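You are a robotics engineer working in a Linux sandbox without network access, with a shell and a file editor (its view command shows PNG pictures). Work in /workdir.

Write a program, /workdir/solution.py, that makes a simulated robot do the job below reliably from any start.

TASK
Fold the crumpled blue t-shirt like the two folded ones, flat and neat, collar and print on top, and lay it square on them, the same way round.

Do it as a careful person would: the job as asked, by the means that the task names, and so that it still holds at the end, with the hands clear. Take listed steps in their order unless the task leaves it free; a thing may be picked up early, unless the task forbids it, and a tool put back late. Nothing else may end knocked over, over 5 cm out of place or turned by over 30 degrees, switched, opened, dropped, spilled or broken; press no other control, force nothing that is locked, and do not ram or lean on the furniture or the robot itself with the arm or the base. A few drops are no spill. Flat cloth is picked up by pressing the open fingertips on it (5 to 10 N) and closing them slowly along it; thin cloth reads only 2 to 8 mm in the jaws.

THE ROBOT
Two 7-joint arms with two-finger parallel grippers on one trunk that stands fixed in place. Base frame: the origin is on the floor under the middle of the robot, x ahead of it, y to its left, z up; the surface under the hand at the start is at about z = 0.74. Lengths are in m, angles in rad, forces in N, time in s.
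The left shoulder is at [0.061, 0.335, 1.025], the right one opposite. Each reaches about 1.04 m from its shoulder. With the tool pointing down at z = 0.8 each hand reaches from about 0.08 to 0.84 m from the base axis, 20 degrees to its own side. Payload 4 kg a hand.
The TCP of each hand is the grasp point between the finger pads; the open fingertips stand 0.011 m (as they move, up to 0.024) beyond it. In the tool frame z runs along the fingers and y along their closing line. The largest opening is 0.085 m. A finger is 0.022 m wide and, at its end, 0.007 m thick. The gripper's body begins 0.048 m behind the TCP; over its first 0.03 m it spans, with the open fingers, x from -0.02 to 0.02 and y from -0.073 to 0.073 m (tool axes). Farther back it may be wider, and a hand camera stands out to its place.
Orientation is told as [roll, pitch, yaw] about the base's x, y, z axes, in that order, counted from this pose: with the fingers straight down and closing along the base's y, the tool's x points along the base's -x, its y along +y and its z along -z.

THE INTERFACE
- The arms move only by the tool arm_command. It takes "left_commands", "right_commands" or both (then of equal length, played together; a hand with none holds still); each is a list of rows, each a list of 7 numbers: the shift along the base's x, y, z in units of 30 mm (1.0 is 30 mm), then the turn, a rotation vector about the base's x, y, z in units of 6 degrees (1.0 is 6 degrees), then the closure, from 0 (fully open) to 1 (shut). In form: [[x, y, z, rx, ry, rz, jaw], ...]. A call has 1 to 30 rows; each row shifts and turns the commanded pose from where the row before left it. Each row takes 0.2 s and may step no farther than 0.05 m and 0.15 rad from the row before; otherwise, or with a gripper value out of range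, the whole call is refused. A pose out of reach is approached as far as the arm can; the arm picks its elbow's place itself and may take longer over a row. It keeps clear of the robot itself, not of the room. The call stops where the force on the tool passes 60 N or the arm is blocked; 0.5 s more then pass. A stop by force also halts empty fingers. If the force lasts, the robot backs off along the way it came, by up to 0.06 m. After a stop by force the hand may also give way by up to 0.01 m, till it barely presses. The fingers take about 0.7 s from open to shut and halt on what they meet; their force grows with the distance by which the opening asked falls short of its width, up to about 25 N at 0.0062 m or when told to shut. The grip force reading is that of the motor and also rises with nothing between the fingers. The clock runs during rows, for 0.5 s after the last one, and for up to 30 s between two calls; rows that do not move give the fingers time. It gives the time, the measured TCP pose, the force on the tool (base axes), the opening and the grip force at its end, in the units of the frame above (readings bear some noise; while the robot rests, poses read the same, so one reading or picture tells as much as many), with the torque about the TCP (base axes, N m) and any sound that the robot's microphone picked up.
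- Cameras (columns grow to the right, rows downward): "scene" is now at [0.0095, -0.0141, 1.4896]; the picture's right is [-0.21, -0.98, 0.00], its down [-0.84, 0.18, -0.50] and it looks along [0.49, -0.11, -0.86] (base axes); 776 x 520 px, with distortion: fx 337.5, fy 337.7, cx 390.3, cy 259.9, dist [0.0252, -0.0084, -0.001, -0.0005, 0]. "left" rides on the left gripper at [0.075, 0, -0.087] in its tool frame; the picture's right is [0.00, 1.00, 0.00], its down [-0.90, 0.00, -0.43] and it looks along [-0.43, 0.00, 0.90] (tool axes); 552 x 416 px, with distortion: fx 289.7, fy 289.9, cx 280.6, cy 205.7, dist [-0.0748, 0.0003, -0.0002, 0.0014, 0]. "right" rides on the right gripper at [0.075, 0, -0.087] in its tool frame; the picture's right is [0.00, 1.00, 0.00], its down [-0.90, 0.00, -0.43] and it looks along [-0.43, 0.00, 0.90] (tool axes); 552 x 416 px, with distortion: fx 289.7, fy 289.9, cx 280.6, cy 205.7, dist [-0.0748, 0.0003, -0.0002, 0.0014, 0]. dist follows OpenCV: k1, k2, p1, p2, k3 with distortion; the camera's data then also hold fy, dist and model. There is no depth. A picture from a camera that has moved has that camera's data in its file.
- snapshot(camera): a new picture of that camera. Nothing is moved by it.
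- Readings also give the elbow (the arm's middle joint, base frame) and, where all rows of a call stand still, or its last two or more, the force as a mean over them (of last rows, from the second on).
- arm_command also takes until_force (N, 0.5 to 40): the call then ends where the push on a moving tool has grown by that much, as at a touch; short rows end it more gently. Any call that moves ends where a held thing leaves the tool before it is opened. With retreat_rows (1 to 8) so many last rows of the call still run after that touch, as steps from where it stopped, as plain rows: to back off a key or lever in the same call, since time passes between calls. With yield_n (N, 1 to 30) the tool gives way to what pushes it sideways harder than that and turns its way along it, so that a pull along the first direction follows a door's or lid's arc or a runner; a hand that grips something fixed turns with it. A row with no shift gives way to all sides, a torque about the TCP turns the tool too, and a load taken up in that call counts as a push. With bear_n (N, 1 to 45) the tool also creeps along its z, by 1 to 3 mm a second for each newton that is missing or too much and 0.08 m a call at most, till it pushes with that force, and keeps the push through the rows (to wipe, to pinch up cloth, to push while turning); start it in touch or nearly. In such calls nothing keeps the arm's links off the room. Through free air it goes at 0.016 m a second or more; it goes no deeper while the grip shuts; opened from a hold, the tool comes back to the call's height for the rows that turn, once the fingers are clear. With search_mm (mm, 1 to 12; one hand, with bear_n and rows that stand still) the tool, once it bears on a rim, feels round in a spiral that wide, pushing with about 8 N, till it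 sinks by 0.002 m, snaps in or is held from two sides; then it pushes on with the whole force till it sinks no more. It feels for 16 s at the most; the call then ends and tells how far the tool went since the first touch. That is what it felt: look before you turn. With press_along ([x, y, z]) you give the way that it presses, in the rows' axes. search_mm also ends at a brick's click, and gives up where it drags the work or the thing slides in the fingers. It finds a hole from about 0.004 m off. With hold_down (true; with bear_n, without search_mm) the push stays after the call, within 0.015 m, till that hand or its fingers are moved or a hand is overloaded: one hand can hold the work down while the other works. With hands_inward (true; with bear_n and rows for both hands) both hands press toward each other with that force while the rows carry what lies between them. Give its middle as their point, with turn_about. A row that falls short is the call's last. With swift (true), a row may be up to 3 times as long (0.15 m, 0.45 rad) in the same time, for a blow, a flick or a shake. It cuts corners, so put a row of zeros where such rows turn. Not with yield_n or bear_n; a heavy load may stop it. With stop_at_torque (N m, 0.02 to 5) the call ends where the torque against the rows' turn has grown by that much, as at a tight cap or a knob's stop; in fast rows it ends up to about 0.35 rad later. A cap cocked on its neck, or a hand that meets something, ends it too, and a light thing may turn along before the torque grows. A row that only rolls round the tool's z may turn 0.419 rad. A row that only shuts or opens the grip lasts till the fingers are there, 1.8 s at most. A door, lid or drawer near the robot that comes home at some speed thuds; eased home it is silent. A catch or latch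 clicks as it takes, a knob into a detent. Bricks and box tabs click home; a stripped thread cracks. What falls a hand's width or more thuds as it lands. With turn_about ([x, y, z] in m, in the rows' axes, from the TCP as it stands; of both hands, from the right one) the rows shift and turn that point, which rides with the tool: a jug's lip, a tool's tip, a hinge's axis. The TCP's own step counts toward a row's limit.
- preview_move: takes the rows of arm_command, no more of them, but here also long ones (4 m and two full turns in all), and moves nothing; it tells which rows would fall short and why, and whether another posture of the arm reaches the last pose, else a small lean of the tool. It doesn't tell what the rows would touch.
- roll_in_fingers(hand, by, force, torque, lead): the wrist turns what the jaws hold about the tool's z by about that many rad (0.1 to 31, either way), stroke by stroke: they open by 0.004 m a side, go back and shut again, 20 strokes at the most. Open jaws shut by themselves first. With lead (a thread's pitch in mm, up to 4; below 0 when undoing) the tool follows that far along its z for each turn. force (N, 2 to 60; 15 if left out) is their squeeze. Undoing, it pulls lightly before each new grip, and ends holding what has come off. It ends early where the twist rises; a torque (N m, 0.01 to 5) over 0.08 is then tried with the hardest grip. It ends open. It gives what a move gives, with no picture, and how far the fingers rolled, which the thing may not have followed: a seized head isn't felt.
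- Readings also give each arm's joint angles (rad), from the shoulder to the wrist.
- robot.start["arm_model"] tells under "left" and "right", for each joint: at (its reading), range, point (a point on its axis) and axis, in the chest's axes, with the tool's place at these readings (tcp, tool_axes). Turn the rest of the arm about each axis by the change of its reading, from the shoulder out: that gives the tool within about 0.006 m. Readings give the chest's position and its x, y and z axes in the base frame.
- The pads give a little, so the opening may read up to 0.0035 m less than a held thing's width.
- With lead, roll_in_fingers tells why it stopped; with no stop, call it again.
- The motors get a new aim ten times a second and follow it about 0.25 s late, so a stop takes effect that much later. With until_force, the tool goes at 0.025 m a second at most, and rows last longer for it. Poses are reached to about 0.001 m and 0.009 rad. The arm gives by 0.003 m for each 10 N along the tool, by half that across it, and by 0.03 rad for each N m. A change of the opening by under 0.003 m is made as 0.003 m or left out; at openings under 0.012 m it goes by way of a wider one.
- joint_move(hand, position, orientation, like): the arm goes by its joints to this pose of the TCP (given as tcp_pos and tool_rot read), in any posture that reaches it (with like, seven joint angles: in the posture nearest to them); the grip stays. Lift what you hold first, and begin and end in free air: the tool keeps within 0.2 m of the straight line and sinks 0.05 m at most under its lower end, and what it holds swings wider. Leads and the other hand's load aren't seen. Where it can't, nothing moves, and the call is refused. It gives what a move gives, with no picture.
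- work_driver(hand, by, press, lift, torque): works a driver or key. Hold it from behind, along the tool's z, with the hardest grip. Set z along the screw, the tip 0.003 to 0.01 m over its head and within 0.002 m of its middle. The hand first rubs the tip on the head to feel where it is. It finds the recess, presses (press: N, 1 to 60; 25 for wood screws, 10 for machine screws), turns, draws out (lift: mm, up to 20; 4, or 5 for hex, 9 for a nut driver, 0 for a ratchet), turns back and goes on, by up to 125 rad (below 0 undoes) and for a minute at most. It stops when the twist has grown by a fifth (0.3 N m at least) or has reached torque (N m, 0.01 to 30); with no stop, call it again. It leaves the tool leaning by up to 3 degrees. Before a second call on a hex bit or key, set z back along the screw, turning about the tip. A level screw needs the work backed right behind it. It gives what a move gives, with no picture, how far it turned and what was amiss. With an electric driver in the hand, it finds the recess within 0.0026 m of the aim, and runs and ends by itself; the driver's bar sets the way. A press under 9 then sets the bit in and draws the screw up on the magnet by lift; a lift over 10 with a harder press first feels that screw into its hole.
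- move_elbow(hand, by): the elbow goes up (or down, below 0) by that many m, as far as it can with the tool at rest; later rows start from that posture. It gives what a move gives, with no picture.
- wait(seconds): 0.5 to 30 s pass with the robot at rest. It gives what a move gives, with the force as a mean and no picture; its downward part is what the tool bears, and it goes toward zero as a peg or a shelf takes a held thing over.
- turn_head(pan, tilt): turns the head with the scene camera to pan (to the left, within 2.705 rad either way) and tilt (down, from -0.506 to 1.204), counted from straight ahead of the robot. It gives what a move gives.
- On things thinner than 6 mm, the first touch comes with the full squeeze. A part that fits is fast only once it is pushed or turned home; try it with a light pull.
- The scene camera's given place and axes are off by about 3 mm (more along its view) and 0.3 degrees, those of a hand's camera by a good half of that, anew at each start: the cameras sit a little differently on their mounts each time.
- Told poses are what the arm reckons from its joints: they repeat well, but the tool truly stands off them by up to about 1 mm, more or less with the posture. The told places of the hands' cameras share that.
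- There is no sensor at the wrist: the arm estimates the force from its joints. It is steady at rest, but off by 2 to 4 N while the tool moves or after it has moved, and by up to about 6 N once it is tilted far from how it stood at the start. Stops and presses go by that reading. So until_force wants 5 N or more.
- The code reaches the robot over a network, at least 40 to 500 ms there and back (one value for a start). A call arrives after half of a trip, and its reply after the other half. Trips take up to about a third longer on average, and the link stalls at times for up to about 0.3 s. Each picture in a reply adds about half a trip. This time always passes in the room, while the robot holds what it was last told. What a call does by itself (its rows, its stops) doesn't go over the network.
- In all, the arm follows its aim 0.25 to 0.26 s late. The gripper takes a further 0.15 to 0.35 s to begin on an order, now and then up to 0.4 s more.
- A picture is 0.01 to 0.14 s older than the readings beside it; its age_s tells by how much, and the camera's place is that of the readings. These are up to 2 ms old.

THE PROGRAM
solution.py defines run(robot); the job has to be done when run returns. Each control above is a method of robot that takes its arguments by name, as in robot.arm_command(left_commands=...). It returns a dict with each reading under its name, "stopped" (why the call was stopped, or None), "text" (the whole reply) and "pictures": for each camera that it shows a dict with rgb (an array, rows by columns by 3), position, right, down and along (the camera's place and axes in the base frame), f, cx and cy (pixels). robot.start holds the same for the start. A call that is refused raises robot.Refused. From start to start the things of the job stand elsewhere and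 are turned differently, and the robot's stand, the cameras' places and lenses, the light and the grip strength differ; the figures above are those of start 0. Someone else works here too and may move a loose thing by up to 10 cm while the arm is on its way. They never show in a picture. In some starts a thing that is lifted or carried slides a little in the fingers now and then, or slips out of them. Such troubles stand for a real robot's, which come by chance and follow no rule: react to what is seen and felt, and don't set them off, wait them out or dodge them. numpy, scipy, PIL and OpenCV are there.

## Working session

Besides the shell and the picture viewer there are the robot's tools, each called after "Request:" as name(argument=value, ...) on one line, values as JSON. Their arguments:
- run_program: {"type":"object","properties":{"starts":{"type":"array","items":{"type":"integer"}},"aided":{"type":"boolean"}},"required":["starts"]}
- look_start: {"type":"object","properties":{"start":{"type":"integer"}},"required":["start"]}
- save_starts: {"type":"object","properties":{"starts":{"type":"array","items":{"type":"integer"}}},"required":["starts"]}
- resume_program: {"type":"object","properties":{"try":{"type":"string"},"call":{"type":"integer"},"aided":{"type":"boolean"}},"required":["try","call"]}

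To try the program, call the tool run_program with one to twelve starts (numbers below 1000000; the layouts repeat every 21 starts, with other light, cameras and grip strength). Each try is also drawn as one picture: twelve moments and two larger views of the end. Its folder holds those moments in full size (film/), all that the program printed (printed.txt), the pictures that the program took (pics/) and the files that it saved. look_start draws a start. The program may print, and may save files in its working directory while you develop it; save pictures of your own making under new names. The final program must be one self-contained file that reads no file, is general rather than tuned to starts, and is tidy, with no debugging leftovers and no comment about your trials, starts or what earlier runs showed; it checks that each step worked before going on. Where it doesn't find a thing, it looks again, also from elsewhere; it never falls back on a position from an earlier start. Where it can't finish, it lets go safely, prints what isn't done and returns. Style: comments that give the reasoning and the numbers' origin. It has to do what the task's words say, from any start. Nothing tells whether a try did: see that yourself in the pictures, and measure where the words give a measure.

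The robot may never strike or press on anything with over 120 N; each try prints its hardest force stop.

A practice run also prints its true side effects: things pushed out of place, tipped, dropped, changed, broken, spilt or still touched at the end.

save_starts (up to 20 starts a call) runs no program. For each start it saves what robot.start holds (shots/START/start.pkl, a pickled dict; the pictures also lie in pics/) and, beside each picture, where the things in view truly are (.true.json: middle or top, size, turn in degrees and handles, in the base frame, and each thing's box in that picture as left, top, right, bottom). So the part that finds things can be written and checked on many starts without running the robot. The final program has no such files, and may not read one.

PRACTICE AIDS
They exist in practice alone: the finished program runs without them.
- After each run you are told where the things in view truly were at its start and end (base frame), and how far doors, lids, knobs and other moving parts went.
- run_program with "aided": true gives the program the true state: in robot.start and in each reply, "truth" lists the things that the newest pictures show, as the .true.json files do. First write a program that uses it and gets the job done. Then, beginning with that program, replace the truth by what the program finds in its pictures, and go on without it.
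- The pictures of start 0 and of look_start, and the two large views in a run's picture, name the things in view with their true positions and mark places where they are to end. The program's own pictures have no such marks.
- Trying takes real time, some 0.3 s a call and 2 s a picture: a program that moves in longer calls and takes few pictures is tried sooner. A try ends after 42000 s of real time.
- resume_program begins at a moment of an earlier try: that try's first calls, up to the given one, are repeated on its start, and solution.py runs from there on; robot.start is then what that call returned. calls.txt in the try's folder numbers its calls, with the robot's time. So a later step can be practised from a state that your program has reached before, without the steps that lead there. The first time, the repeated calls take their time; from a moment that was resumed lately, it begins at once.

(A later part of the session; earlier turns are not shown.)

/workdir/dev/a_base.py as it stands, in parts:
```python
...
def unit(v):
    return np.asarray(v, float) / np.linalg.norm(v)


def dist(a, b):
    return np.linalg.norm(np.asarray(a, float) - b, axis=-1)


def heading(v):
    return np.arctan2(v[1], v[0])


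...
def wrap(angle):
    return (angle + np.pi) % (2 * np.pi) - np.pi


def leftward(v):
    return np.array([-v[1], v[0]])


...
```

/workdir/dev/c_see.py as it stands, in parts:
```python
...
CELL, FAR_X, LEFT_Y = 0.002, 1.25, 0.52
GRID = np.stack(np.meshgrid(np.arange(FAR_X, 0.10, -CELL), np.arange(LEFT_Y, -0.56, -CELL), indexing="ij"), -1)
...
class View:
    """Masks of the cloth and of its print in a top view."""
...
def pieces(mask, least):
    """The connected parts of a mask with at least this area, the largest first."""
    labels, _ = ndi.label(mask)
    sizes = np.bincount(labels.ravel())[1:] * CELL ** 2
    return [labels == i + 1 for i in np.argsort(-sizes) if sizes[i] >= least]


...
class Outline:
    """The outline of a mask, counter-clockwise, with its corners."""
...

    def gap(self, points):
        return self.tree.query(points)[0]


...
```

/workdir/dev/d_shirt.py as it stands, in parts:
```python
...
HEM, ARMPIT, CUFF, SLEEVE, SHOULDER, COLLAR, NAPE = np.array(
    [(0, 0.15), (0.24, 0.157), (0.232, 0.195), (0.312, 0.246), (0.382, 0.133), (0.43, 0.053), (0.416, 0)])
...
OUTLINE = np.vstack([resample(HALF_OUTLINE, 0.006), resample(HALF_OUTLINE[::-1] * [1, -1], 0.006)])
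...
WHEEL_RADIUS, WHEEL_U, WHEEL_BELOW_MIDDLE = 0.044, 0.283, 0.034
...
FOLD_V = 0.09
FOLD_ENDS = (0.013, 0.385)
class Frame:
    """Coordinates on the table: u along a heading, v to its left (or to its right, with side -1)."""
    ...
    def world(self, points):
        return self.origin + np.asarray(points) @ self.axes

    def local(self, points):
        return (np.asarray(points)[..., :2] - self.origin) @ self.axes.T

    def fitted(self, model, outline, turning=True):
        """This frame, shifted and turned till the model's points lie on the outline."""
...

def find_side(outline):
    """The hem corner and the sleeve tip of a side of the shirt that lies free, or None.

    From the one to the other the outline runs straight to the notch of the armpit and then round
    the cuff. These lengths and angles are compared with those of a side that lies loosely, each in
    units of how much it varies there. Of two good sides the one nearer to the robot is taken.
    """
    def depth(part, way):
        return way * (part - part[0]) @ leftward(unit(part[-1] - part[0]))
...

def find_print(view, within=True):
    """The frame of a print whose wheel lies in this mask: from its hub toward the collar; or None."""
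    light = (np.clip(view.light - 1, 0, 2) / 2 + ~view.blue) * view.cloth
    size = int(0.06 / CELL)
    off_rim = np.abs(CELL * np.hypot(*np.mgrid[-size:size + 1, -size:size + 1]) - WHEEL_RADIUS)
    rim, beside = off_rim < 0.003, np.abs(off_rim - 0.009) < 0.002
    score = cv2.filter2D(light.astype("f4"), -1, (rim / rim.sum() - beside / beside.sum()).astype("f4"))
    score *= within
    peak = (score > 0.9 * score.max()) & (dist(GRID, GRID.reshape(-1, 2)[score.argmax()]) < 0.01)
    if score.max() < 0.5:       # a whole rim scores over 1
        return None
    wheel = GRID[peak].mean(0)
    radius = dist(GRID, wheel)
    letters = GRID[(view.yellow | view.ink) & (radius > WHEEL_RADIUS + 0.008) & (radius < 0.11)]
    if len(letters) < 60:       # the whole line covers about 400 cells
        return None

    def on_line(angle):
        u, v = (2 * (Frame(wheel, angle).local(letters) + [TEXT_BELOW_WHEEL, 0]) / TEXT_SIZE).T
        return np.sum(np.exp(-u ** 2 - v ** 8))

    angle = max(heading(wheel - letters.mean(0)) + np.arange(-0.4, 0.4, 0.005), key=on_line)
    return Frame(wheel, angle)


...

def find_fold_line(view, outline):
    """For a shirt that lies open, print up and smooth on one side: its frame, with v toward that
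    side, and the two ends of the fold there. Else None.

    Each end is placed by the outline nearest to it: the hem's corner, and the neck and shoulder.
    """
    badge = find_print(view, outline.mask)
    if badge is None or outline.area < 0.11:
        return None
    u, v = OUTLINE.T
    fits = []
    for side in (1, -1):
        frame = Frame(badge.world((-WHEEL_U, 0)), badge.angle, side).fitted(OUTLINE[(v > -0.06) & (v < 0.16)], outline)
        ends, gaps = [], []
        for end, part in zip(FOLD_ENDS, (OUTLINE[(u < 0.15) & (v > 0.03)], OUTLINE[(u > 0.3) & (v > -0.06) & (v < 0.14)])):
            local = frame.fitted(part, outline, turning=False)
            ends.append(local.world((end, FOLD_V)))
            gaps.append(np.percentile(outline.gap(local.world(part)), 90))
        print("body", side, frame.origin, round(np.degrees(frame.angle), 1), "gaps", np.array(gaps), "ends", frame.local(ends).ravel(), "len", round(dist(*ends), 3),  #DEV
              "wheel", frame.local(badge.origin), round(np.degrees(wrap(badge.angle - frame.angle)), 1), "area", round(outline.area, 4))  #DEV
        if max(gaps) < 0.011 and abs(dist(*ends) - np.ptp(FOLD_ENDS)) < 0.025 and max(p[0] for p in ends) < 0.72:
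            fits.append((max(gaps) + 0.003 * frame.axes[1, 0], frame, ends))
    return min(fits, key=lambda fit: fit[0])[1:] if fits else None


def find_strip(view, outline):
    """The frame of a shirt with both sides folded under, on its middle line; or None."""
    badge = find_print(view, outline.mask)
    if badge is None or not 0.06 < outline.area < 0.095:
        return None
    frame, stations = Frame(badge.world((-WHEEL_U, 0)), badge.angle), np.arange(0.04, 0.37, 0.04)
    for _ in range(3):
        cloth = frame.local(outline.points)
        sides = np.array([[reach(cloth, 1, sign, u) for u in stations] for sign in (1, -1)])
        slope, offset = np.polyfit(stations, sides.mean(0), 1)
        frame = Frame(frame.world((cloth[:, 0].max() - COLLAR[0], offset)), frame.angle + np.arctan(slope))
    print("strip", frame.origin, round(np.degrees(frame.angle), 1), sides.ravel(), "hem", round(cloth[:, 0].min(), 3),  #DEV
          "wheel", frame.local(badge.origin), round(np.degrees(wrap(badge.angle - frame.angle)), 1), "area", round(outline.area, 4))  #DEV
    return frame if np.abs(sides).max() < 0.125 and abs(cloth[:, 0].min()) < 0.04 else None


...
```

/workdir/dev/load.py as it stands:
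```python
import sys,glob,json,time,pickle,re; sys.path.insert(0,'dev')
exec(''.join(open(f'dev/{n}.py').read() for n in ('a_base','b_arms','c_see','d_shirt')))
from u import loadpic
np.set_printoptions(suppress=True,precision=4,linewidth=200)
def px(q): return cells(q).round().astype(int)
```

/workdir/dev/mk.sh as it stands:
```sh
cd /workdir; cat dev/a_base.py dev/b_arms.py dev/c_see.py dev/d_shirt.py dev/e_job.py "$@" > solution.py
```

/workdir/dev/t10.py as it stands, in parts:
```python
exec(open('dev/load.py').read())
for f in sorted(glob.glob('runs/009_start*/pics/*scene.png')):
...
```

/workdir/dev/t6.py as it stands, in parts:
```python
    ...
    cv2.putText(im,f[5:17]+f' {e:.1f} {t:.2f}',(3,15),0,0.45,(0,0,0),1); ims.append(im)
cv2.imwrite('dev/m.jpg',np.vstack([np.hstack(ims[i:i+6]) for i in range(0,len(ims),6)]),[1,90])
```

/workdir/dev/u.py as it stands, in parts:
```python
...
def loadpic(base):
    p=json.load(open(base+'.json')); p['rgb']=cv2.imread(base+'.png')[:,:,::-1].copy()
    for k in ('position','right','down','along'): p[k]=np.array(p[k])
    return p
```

View /workdir/dev/m1.jpg

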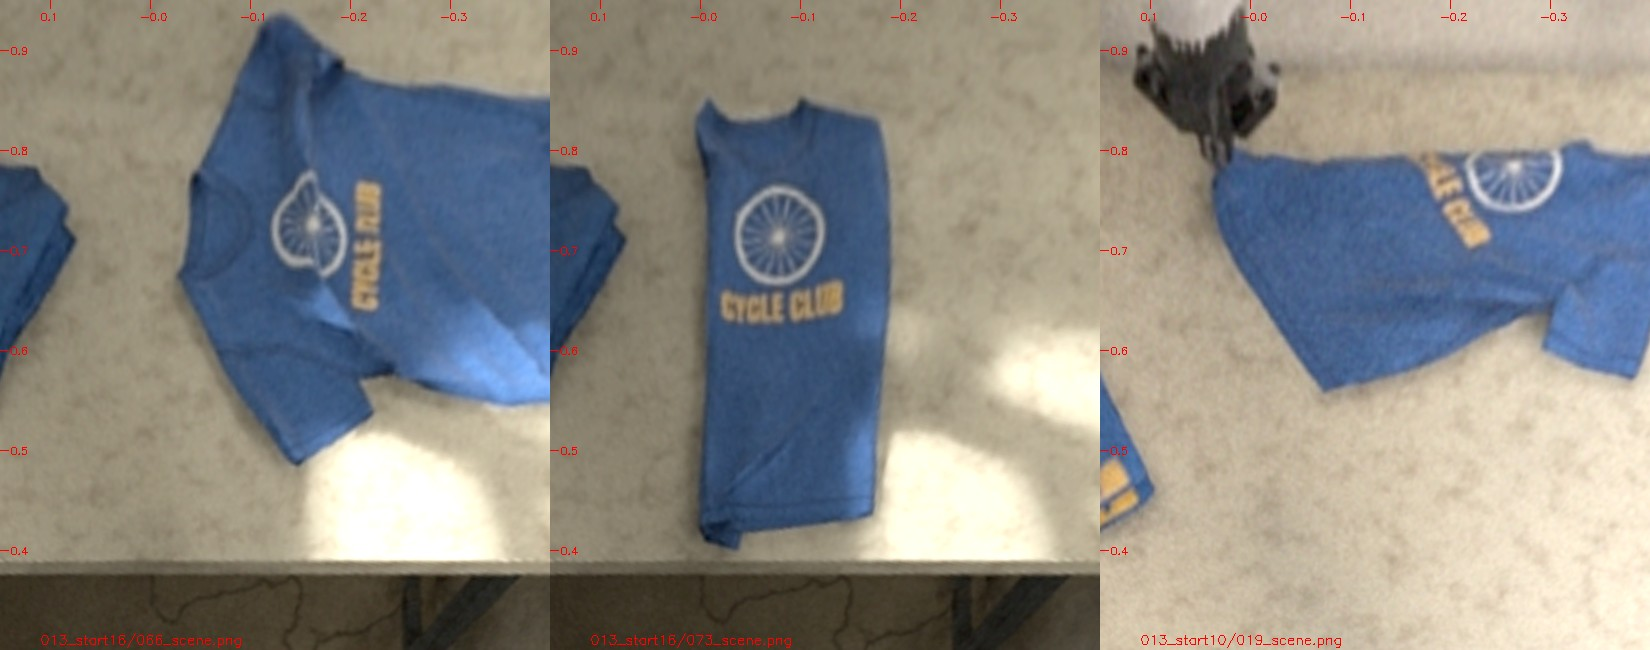

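```bash
cd /workdir; python3 - <<'E'
p='dev/d_shirt.py'; s=open(p).read()
old=s[s.index('def find_fold_line'):s.index('def find_strip')]
new='''def find_fold_line(view, outline, leeway):
    """For a shirt that lies open and print up: its frame, with v toward the smoother side, and
    the two ends of the fold on that side. Else None.

    Ridges shift the cloth about, so each end is measured along the edge from the corner nearest
    to it: the hem's corner, and the collar's point.
    """
    badge = find_print(view, outline.mask)
    if badge is None or outline.area < 0.11:
        return None
    corners, fits = outline.corners(widest=2.5), []
    for side in (1, -1):
        model = OUTLINE[(OUTLINE[:, 1] > -0.06) & (OUTLINE[:, 1] < 0.16)]
        frame = Frame(badge.world((-WHEEL_U, 0)), badge.angle, side).fitted(model, outline)
        hem, collar = (min(corners, key=lambda c: dist(c.point, frame.world(place))) for place in (HEM, COLLAR))
        ends = [outline.inside(hem, side, HEM[1] - FOLD_V, FOLD_ENDS[0]), outline.inside(collar, side, 0.054, 0.017)]
        seam, along_hem = (outline.inside(hem, way, 0.1, 0) - hem.point for way in (-side, side))
        seen, usual, spread = np.array([
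            (dist(hem.point, frame.world(HEM)), 0, 0.02),
            (dist(collar.point, frame.world(COLLAR)), 0, 0.015),
            (dist(*ends), 0.362, 0.018),
            (abs(wrap(heading(seam) - heading(along_hem))), 1.57, 0.14),
            (Frame(ends[0], heading(ends[1] - ends[0]), side).local(badge.origin)[1], -FOLD_V, 0.015)]).T
        error = np.sum(((seen - usual) / spread) ** 2)
        print("body", side, frame.origin, round(np.degrees(frame.angle), 1), "seen", seen, "error", round(error, 1), "area", round(outline.area, 4))  #DEV
        if error < leeway and max(p[0] for p in ends) < 0.73:
            fits.append((error + frame.axes[1, 0], frame, ends))
    return min(fits, key=lambda fit: fit[0])[1:] if fits else None


'''
s=s.replace(old,new); open(p,'w').write(s)
p='dev/c_see.py'; s=open(p).read()
s=s.replace('''    def gap(self, points):''','''    def inside(self, corner, way, along, inset):
        """The point so far along the outline from a corner (way 1: counter-clockwise), and so far in."""
        path = self.edge[(corner.index + way * np.arange(len(self.edge))) % len(self.edge)]
        k = np.argmax(dist(path, corner.point) > along - CELL / 2)
        return path[k] + inset * way * leftward(unit(path[k + 7] - path[k - 7]))

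    def gap(self, points):''')
open(p,'w').write(s)
E
cat > dev/t12.py <<'E'
exec(open('dev/load.py').read())
ims=[]
for f in sorted(sum([glob.glob(a) for a in sys.argv[1:]],[])):
    if '000_' in f: continue
    p=loadpic(f[:-4]); v=View(p,0.005)
    ps=pieces(v.cloth&(GRID[...,1]<0.1)&(GRID[...,1]>-0.53),0.004)
    if ps and find_print(v,ps[0]) and Outline(ps[0]).area>0.1:
        o=Outline(ps[0]); print(f[5:]); r=find_fold_line(v,o,99)
        im=v.rgb[:,:,::-1].copy()
        if r:
            for e in r[1]: cv2.circle(im,tuple(px(e).tolist()),3,(0,0,255),-1)
        c=px(o.centre); im=cv2.copyMakeBorder(im,150,150,150,150,0)[c[1]+10:c[1]+290,c[0]+10:c[0]+290].copy(); cv2.putText(im,f[5:].replace('pics/','')[:-10],(2,12),0,0.4,(0,0,255)); ims.append(im)
while len(ims)%6: ims.append(ims[0]*0)
cv2.imwrite('dev/m.jpg',np.vstack([np.hstack(ims[i:i+6]) for i in range(0,len(ims),6)]),[1,90])
E
python3 dev/t12.py 'runs/01[23]_start*/pics/*scene.png' | cut -c1-160
```

```text
012_start10/pics/025_scene.png
body 1 [0.4166 0.0112] -66.5 seen [ 0.0154  0.0113  0.3668  1.7983 -0.0763] error 4.7 area 0.1332
body -1 [0.448  0.0222] -70.6 seen [ 0.0051  0.0078  0.3708  1.6147 -0.0787] error 1.2 area 0.1332
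012_start16/pics/025_scene.png
body 1 [0.5567 0.0254] -77.5 seen [ 0.0328  0.022   0.3224  1.5151 -0.0831] error 10.1 area 0.1254
body -1 [0.5663 0.0176] -75.3 seen [ 0.0166  0.0123  0.3539  1.356  -0.0852] error 4.0 area 0.1254
012_start16/pics/031_scene.png
body 1 [0.5594 0.0268] -76.4 seen [ 0.0553  0.0158  0.3131  1.8849 -0.0813] error 21.5 area 0.125
body -1 [0.5695 0.0132] -75.4 seen [ 0.0186  0.0122  0.3594  1.5249 -0.0853] error 1.7 area 0.125
012_start16/pics/037_scene.png
body 1 [0.5503 0.0348] -75.3 seen [ 0.2342  0.0082  0.2017  3.1181 -0.1141] error 341.6 area 0.1245
body -1 [0.56   0.0181] -73.9 seen [ 0.0131  0.0152  0.3539  1.4139 -0.0875] error 2.9 area 0.1245
012_start3/pics/025_scene.png
body 1 [0.4572 0.024 ] -74.4 seen [ 0.0595  0.0082  0.3418  1.9493 -0.0724] error 19.1 area 0.1323
body -1 [0.4623 0.0144] -73.0 seen [ 0.0083  0.0132  0.3606  1.5255 -0.0884] error 1.1 area 0.1323
012_start9/pics/025_scene.png
body 1 [0.4266 0.0049] -67.9 seen [ 0.0236  0.0178  0.3617  1.9104 -0.0764] error 9.5 area 0.1295
body -1 [0.4634 0.0226] -72.9 seen [ 0.0141  0.0072  0.3575  1.698  -0.0833] error 1.8 area 0.1295
013_start10/pics/049_scene.png
body 1 [ 0.5042 -0.4653] 88.6 seen [ 0.0174  0.1967  0.2741  1.6836 -0.154 ] error 215.5 area 0.1214
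body -1 [ 0.442  -0.4431] 82.3 seen [ 0.0083  0.2416  0.2818  1.6521 -0.173 ] error 310.4 area 0.1214
013_start16/pics/025_scene.png
body 1 [0.6181 0.0423] -87.7 seen [ 0.0355  0.073   0.3761  1.7829 -0.0202] error 51.4 area 0.1265
body -1 [0.667 0.041] -93.2 seen [ 0.0371  0.0251  0.3573  1.9223 -0.0745] error 13.7 area 0.1265
013_start16/pics/031_scene.png
body 1 [0.6314 0.0488] -88.6 seen [ 0.0385  0.0191  0.3634  1.7504 -0.0793] error 7.5 area 0.1297
body -1 [0.6543 0.0455] -90.2 seen [ 0.035   0.0151  0.3458  1.7619 -0.083 ] error 7.0 area 0.1297
013_start16/pics/051_scene.png
body 1 [ 0.5855 -0.2893] 23.9 seen [ 0.021   0.0126  0.3443  1.7989 -0.0811] error 5.8 area 0.1152
body -1 [ 0.5807 -0.2745] 24.5 seen [ 0.0272  0.0869  0.371   2.0039 -0.0082] error 75.0 area 0.1152
013_start16/pics/053_scene.png
body 1 [ 0.5904 -0.2897] 25.4 seen [ 0.0235  0.0205  0.3425  1.8127 -0.0843] error 7.6 area 0.1109
body -1 [ 0.5868 -0.2796] 28.0 seen [ 0.0247  0.0712  0.355   1.9627 -0.0091] error 61.2 area 0.1109
013_start16/pics/066_scene.png
body 1 [ 0.6821 -0.4504] 76.2 seen [ 0.0246  0.0553  0.353   1.6201 -0.0982] error 15.8 area 0.1288
body -1 [ 0.6674 -0.4473] 73.6 seen [ 0.063   0.1244  0.2864  1.8334 -0.1476] error 114.6 area 0.1288
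013_start5/pics/025_scene.png
body 1 [0.7239 0.0411] -81.8 seen [ 0.0216  0.0205  0.3557  1.7371 -0.073 ] error 5.9 area 0.1287
body -1 [0.7508 0.0375] -83.0 seen [ 0.0164  0.0384  0.3485  1.7963 -0.099 ] error 10.8 area 0.1287
013_start5/pics/031_scene.png
body 1 [0.6706 0.0426] -65.3 seen [ 0.0509  0.1507  0.2805  1.5096 -0.1837] error 167.2 area 0.1231
body -1 [0.6801 0.0647] -65.9 seen [ 0.0702  0.0968  0.3284  1.8155 -0.0811] error 60.9 area 0.1231
013_start9/pics/025_scene.png
body 1 [0.5044 0.0454] -83.9 seen [ 0.0431  0.0092  0.3624  1.9639 -0.0793] error 13.4 area 0.134
body -1 [0.5363 0.0391] -88.8 seen [ 0.0214  0.0143  0.3591  1.7657 -0.0759] error 4.9 area 0.134
013_start9/pics/031_scene.png
body 1 [0.5051 0.0476] -85.8 seen [ 0.2227  0.0174  0.2022  3.0838 -0.1155] error 324.0 area 0.1323
body -1 [0.5338 0.0436] -89.8 seen [ 0.027   0.0199  0.3617  1.8097 -0.0759] error 7.4 area 0.1323
```

View /workdir/dev/m.jpg

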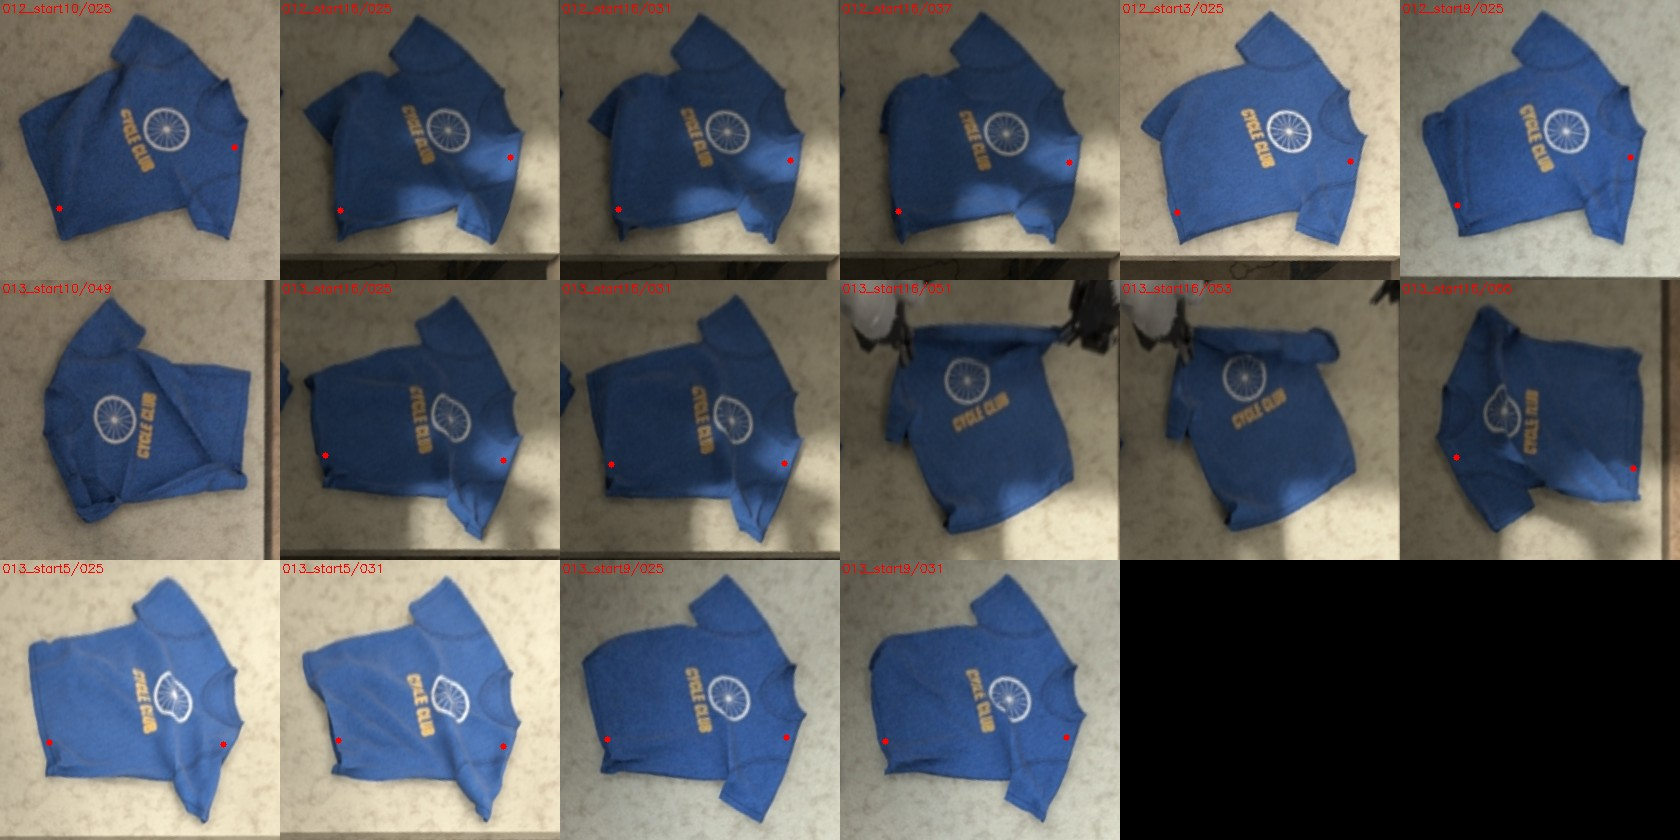

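```bash
cd /workdir; cat > dev/t13.py <<'E'
src=open('dev/load.py').read(); exec(src)
s=open('dev/d_shirt.py').read(); s=s[s.index('def find_side'):s.index('def find_print')]
s=s.replace("            if error <","            if error < 45: print('     ',round(error,1),seen.round(3),hem.point.round(2),sleeve.point.round(2))\n            if error <"); exec(s)
ims=[]
for f in sorted(sum([glob.glob(a) for a in sys.argv[1:]],[])):
    if '000_' in f: continue
    p=loadpic(f[:-4]); v=View(p,0.005)
    ps=pieces(v.cloth&(GRID[...,1]<0.1)&(GRID[...,1]>-0.53),0.004)
    if ps:
        o=Outline(ps[0]); print(f[5:],round(o.area,3)); r=find_side(o)
        im=v.rgb[:,:,::-1].copy()
        for c in o.corners(): cv2.circle(im,tuple(px(c.point).tolist()),2,(0,255,255),-1)
        if r:
            for e,col in zip(r,((0,0,255),(0,255,0))): cv2.circle(im,tuple(px(e.point).tolist()),4,col,-1)
        c=px(o.centre); im=cv2.copyMakeBorder(im,150,150,150,150,0)[c[1]+10:c[1]+290,c[0]+10:c[0]+290].copy(); cv2.putText(im,f[5:].replace('pics/','')[:-10],(2,12),0,0.4,(0,0,255)); ims.append(im)
while len(ims)%6: ims.append(ims[0]*0)
cv2.imwrite('dev/m.jpg',np.vstack([np.hstack(ims[i:i+6]) for i in range(0,len(ims),6)]),[1,90])
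E
python3 dev/t13.py 'runs/01[23]_start*/pics/017_scene.png' runs/013_start10/pics/0{19,28,49}_scene.png runs/013_start9/pics/0{43,45,52}_scene.png runs/013_start16/pics/0{42,51,61}_scene.png runs/013_start5/pics/042_scene.png
```

```text
012_start10/pics/017_scene.png 0.093
      4.7 [0.319 0.232 0.005 0.047 0.11  0.009 2.103 1.873] [ 0.58 -0.06] [ 0.59 -0.38]
012_start16/pics/017_scene.png 0.095
      9.5 [0.247 0.184 0.003 0.066 0.106 0.008 1.815 2.112] [ 0.57 -0.12] [ 0.61 -0.36]
      37.5 [0.247 0.106 0.009 0.066 0.184 0.003 2.112 1.815] [ 0.61 -0.36] [ 0.57 -0.12]
012_start3/pics/017_scene.png 0.094
      3.3 [0.27  0.208 0.007 0.074 0.126 0.021 1.895 2.041] [ 0.54 -0.11] [ 0.58 -0.38]
      40.8 [0.27  0.126 0.022 0.074 0.208 0.002 2.041 1.895] [ 0.58 -0.38] [ 0.54 -0.11]
012_start9/pics/017_scene.png 0.098
      4.7 [0.294 0.192 0.005 0.061 0.136 0.006 2.135 1.904] [ 0.56 -0.09] [ 0.56 -0.38]
      24.7 [0.294 0.136 0.008 0.061 0.192 0.004 1.904 2.135] [ 0.56 -0.38] [ 0.56 -0.09]
013_start10/pics/017_scene.png 0.089
013_start10/pics/019_scene.png 0.087
      2.5 [0.311 0.216 0.009 0.06  0.138 0.017 2.114 1.844] [ 0.56 -0.08] [ 0.58 -0.39]
      34.9 [0.311 0.138 0.018 0.06  0.216 0.009 1.844 2.114] [ 0.58 -0.39] [ 0.56 -0.08]
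013_start10/pics/028_scene.png 0.059
      15.0 [0.346 0.246 0.021 0.023 0.126 0.014 1.864 1.894] [ 0.91 -0.08] [0.58 0.05]
013_start10/pics/049_scene.png 0.121
      17.3 [0.323 0.248 0.004 0.02  0.084 0.006 1.652 2.205] [ 0.37 -0.45] [ 0.29 -0.13]
      5.3 [0.313 0.192 0.009 0.056 0.162 0.013 1.765 1.808] [ 0.59 -0.45] [ 0.74 -0.18]
      19.9 [0.313 0.162 0.013 0.056 0.192 0.003 1.808 1.765] [ 0.74 -0.18] [ 0.59 -0.45]
013_start16/pics/017_scene.png 0.097
      7.0 [0.309 0.19  0.005 0.049 0.162 0.02  2.149 1.858] [ 0.6  -0.11] [ 0.63 -0.42]
      22.2 [0.309 0.162 0.02  0.049 0.19  0.005 1.858 2.149] [ 0.63 -0.42] [ 0.6  -0.11]
      41.6 [0.258 0.26  0.019 0.023 0.03  0.004 1.684 1.923] [ 0.86 -0.44] [ 0.86 -0.19]
013_start16/pics/042_scene.png 0.083
      27.8 [0.264 0.208 0.044 0.051 0.126 0.019 1.913 1.971] [0.83 0.04] [ 0.59 -0.07]
      14.0 [0.232 0.158 0.007 0.066 0.126 0.019 1.893 1.971] [0.79 0.05] [ 0.59 -0.07]
      43.7 [0.264 0.126 0.02  0.051 0.208 0.044 1.971 1.913] [ 0.59 -0.07] [0.83 0.04]
      30.6 [0.232 0.126 0.02  0.066 0.158 0.003 1.971 1.893] [ 0.59 -0.07] [0.79 0.05]
013_start16/pics/051_scene.png 0.115
      19.6 [0.283 0.232 0.01  0.047 0.084 0.003 2.284 1.257] [ 0.65 -0.39] [ 0.93 -0.37]
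013_start16/pics/061_scene.png 0.1
      4.9 [0.331 0.244 0.006 0.046 0.118 0.02  1.785 2.179] [ 0.67 -0.37] [ 0.62 -0.04]
013_start5/pics/017_scene.png 0.092
      9.9 [0.276 0.178 0.007 0.075 0.164 0.009 2.057 1.886] [ 0.67 -0.12] [ 0.69 -0.4 ]
      19.7 [0.276 0.164 0.019 0.075 0.178 0.002 1.886 2.057] [ 0.69 -0.4 ] [ 0.67 -0.12]
013_start5/pics/042_scene.png 0.094
      13.2 [0.304 0.236 0.031 0.05  0.13  0.021 1.996 1.862] [0.93 0.04] [ 0.66 -0.1 ]
      8.8 [0.285 0.17  0.012 0.061 0.162 0.012 1.93  1.862] [0.9  0.05] [ 0.66 -0.1 ]
      13.7 [0.285 0.162 0.013 0.061 0.17  0.003 1.862 1.93 ] [ 0.66 -0.1 ] [0.9  0.05]
013_start9/pics/017_scene.png 0.101
      4.2 [0.294 0.21  0.004 0.055 0.112 0.008 2.172 1.907] [ 0.56 -0.1 ] [ 0.56 -0.39]
      39.5 [0.294 0.112 0.008 0.055 0.21  0.003 1.907 2.172] [ 0.56 -0.39] [ 0.56 -0.1 ]
013_start9/pics/043_scene.png 0.088
      32.1 [0.295 0.23  0.047 0.045 0.132 0.021 1.432 1.967] [0.83 0.03] [ 0.56 -0.09]
      9.9 [0.259 0.174 0.015 0.059 0.134 0.02  2.122 1.967] [0.78 0.05] [ 0.56 -0.09]
      25.6 [0.259 0.134 0.021 0.059 0.174 0.015 1.967 2.122] [ 0.56 -0.09] [0.78 0.05]
013_start9/pics/045_scene.png 0.087
      10.8 [0.247 0.164 0.011 0.063 0.13  0.018 1.933 1.974] [0.75 0.06] [ 0.55 -0.09]
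      25.3 [0.247 0.13  0.019 0.063 0.164 0.011 1.974 1.933] [ 0.55 -0.09] [0.75 0.06]
013_start9/pics/052_scene.png 0.111
      14.8 [0.31  0.202 0.01  0.013 0.122 0.017 2.22  2.138] [ 0.85 -0.01] [ 0.91 -0.32]
```

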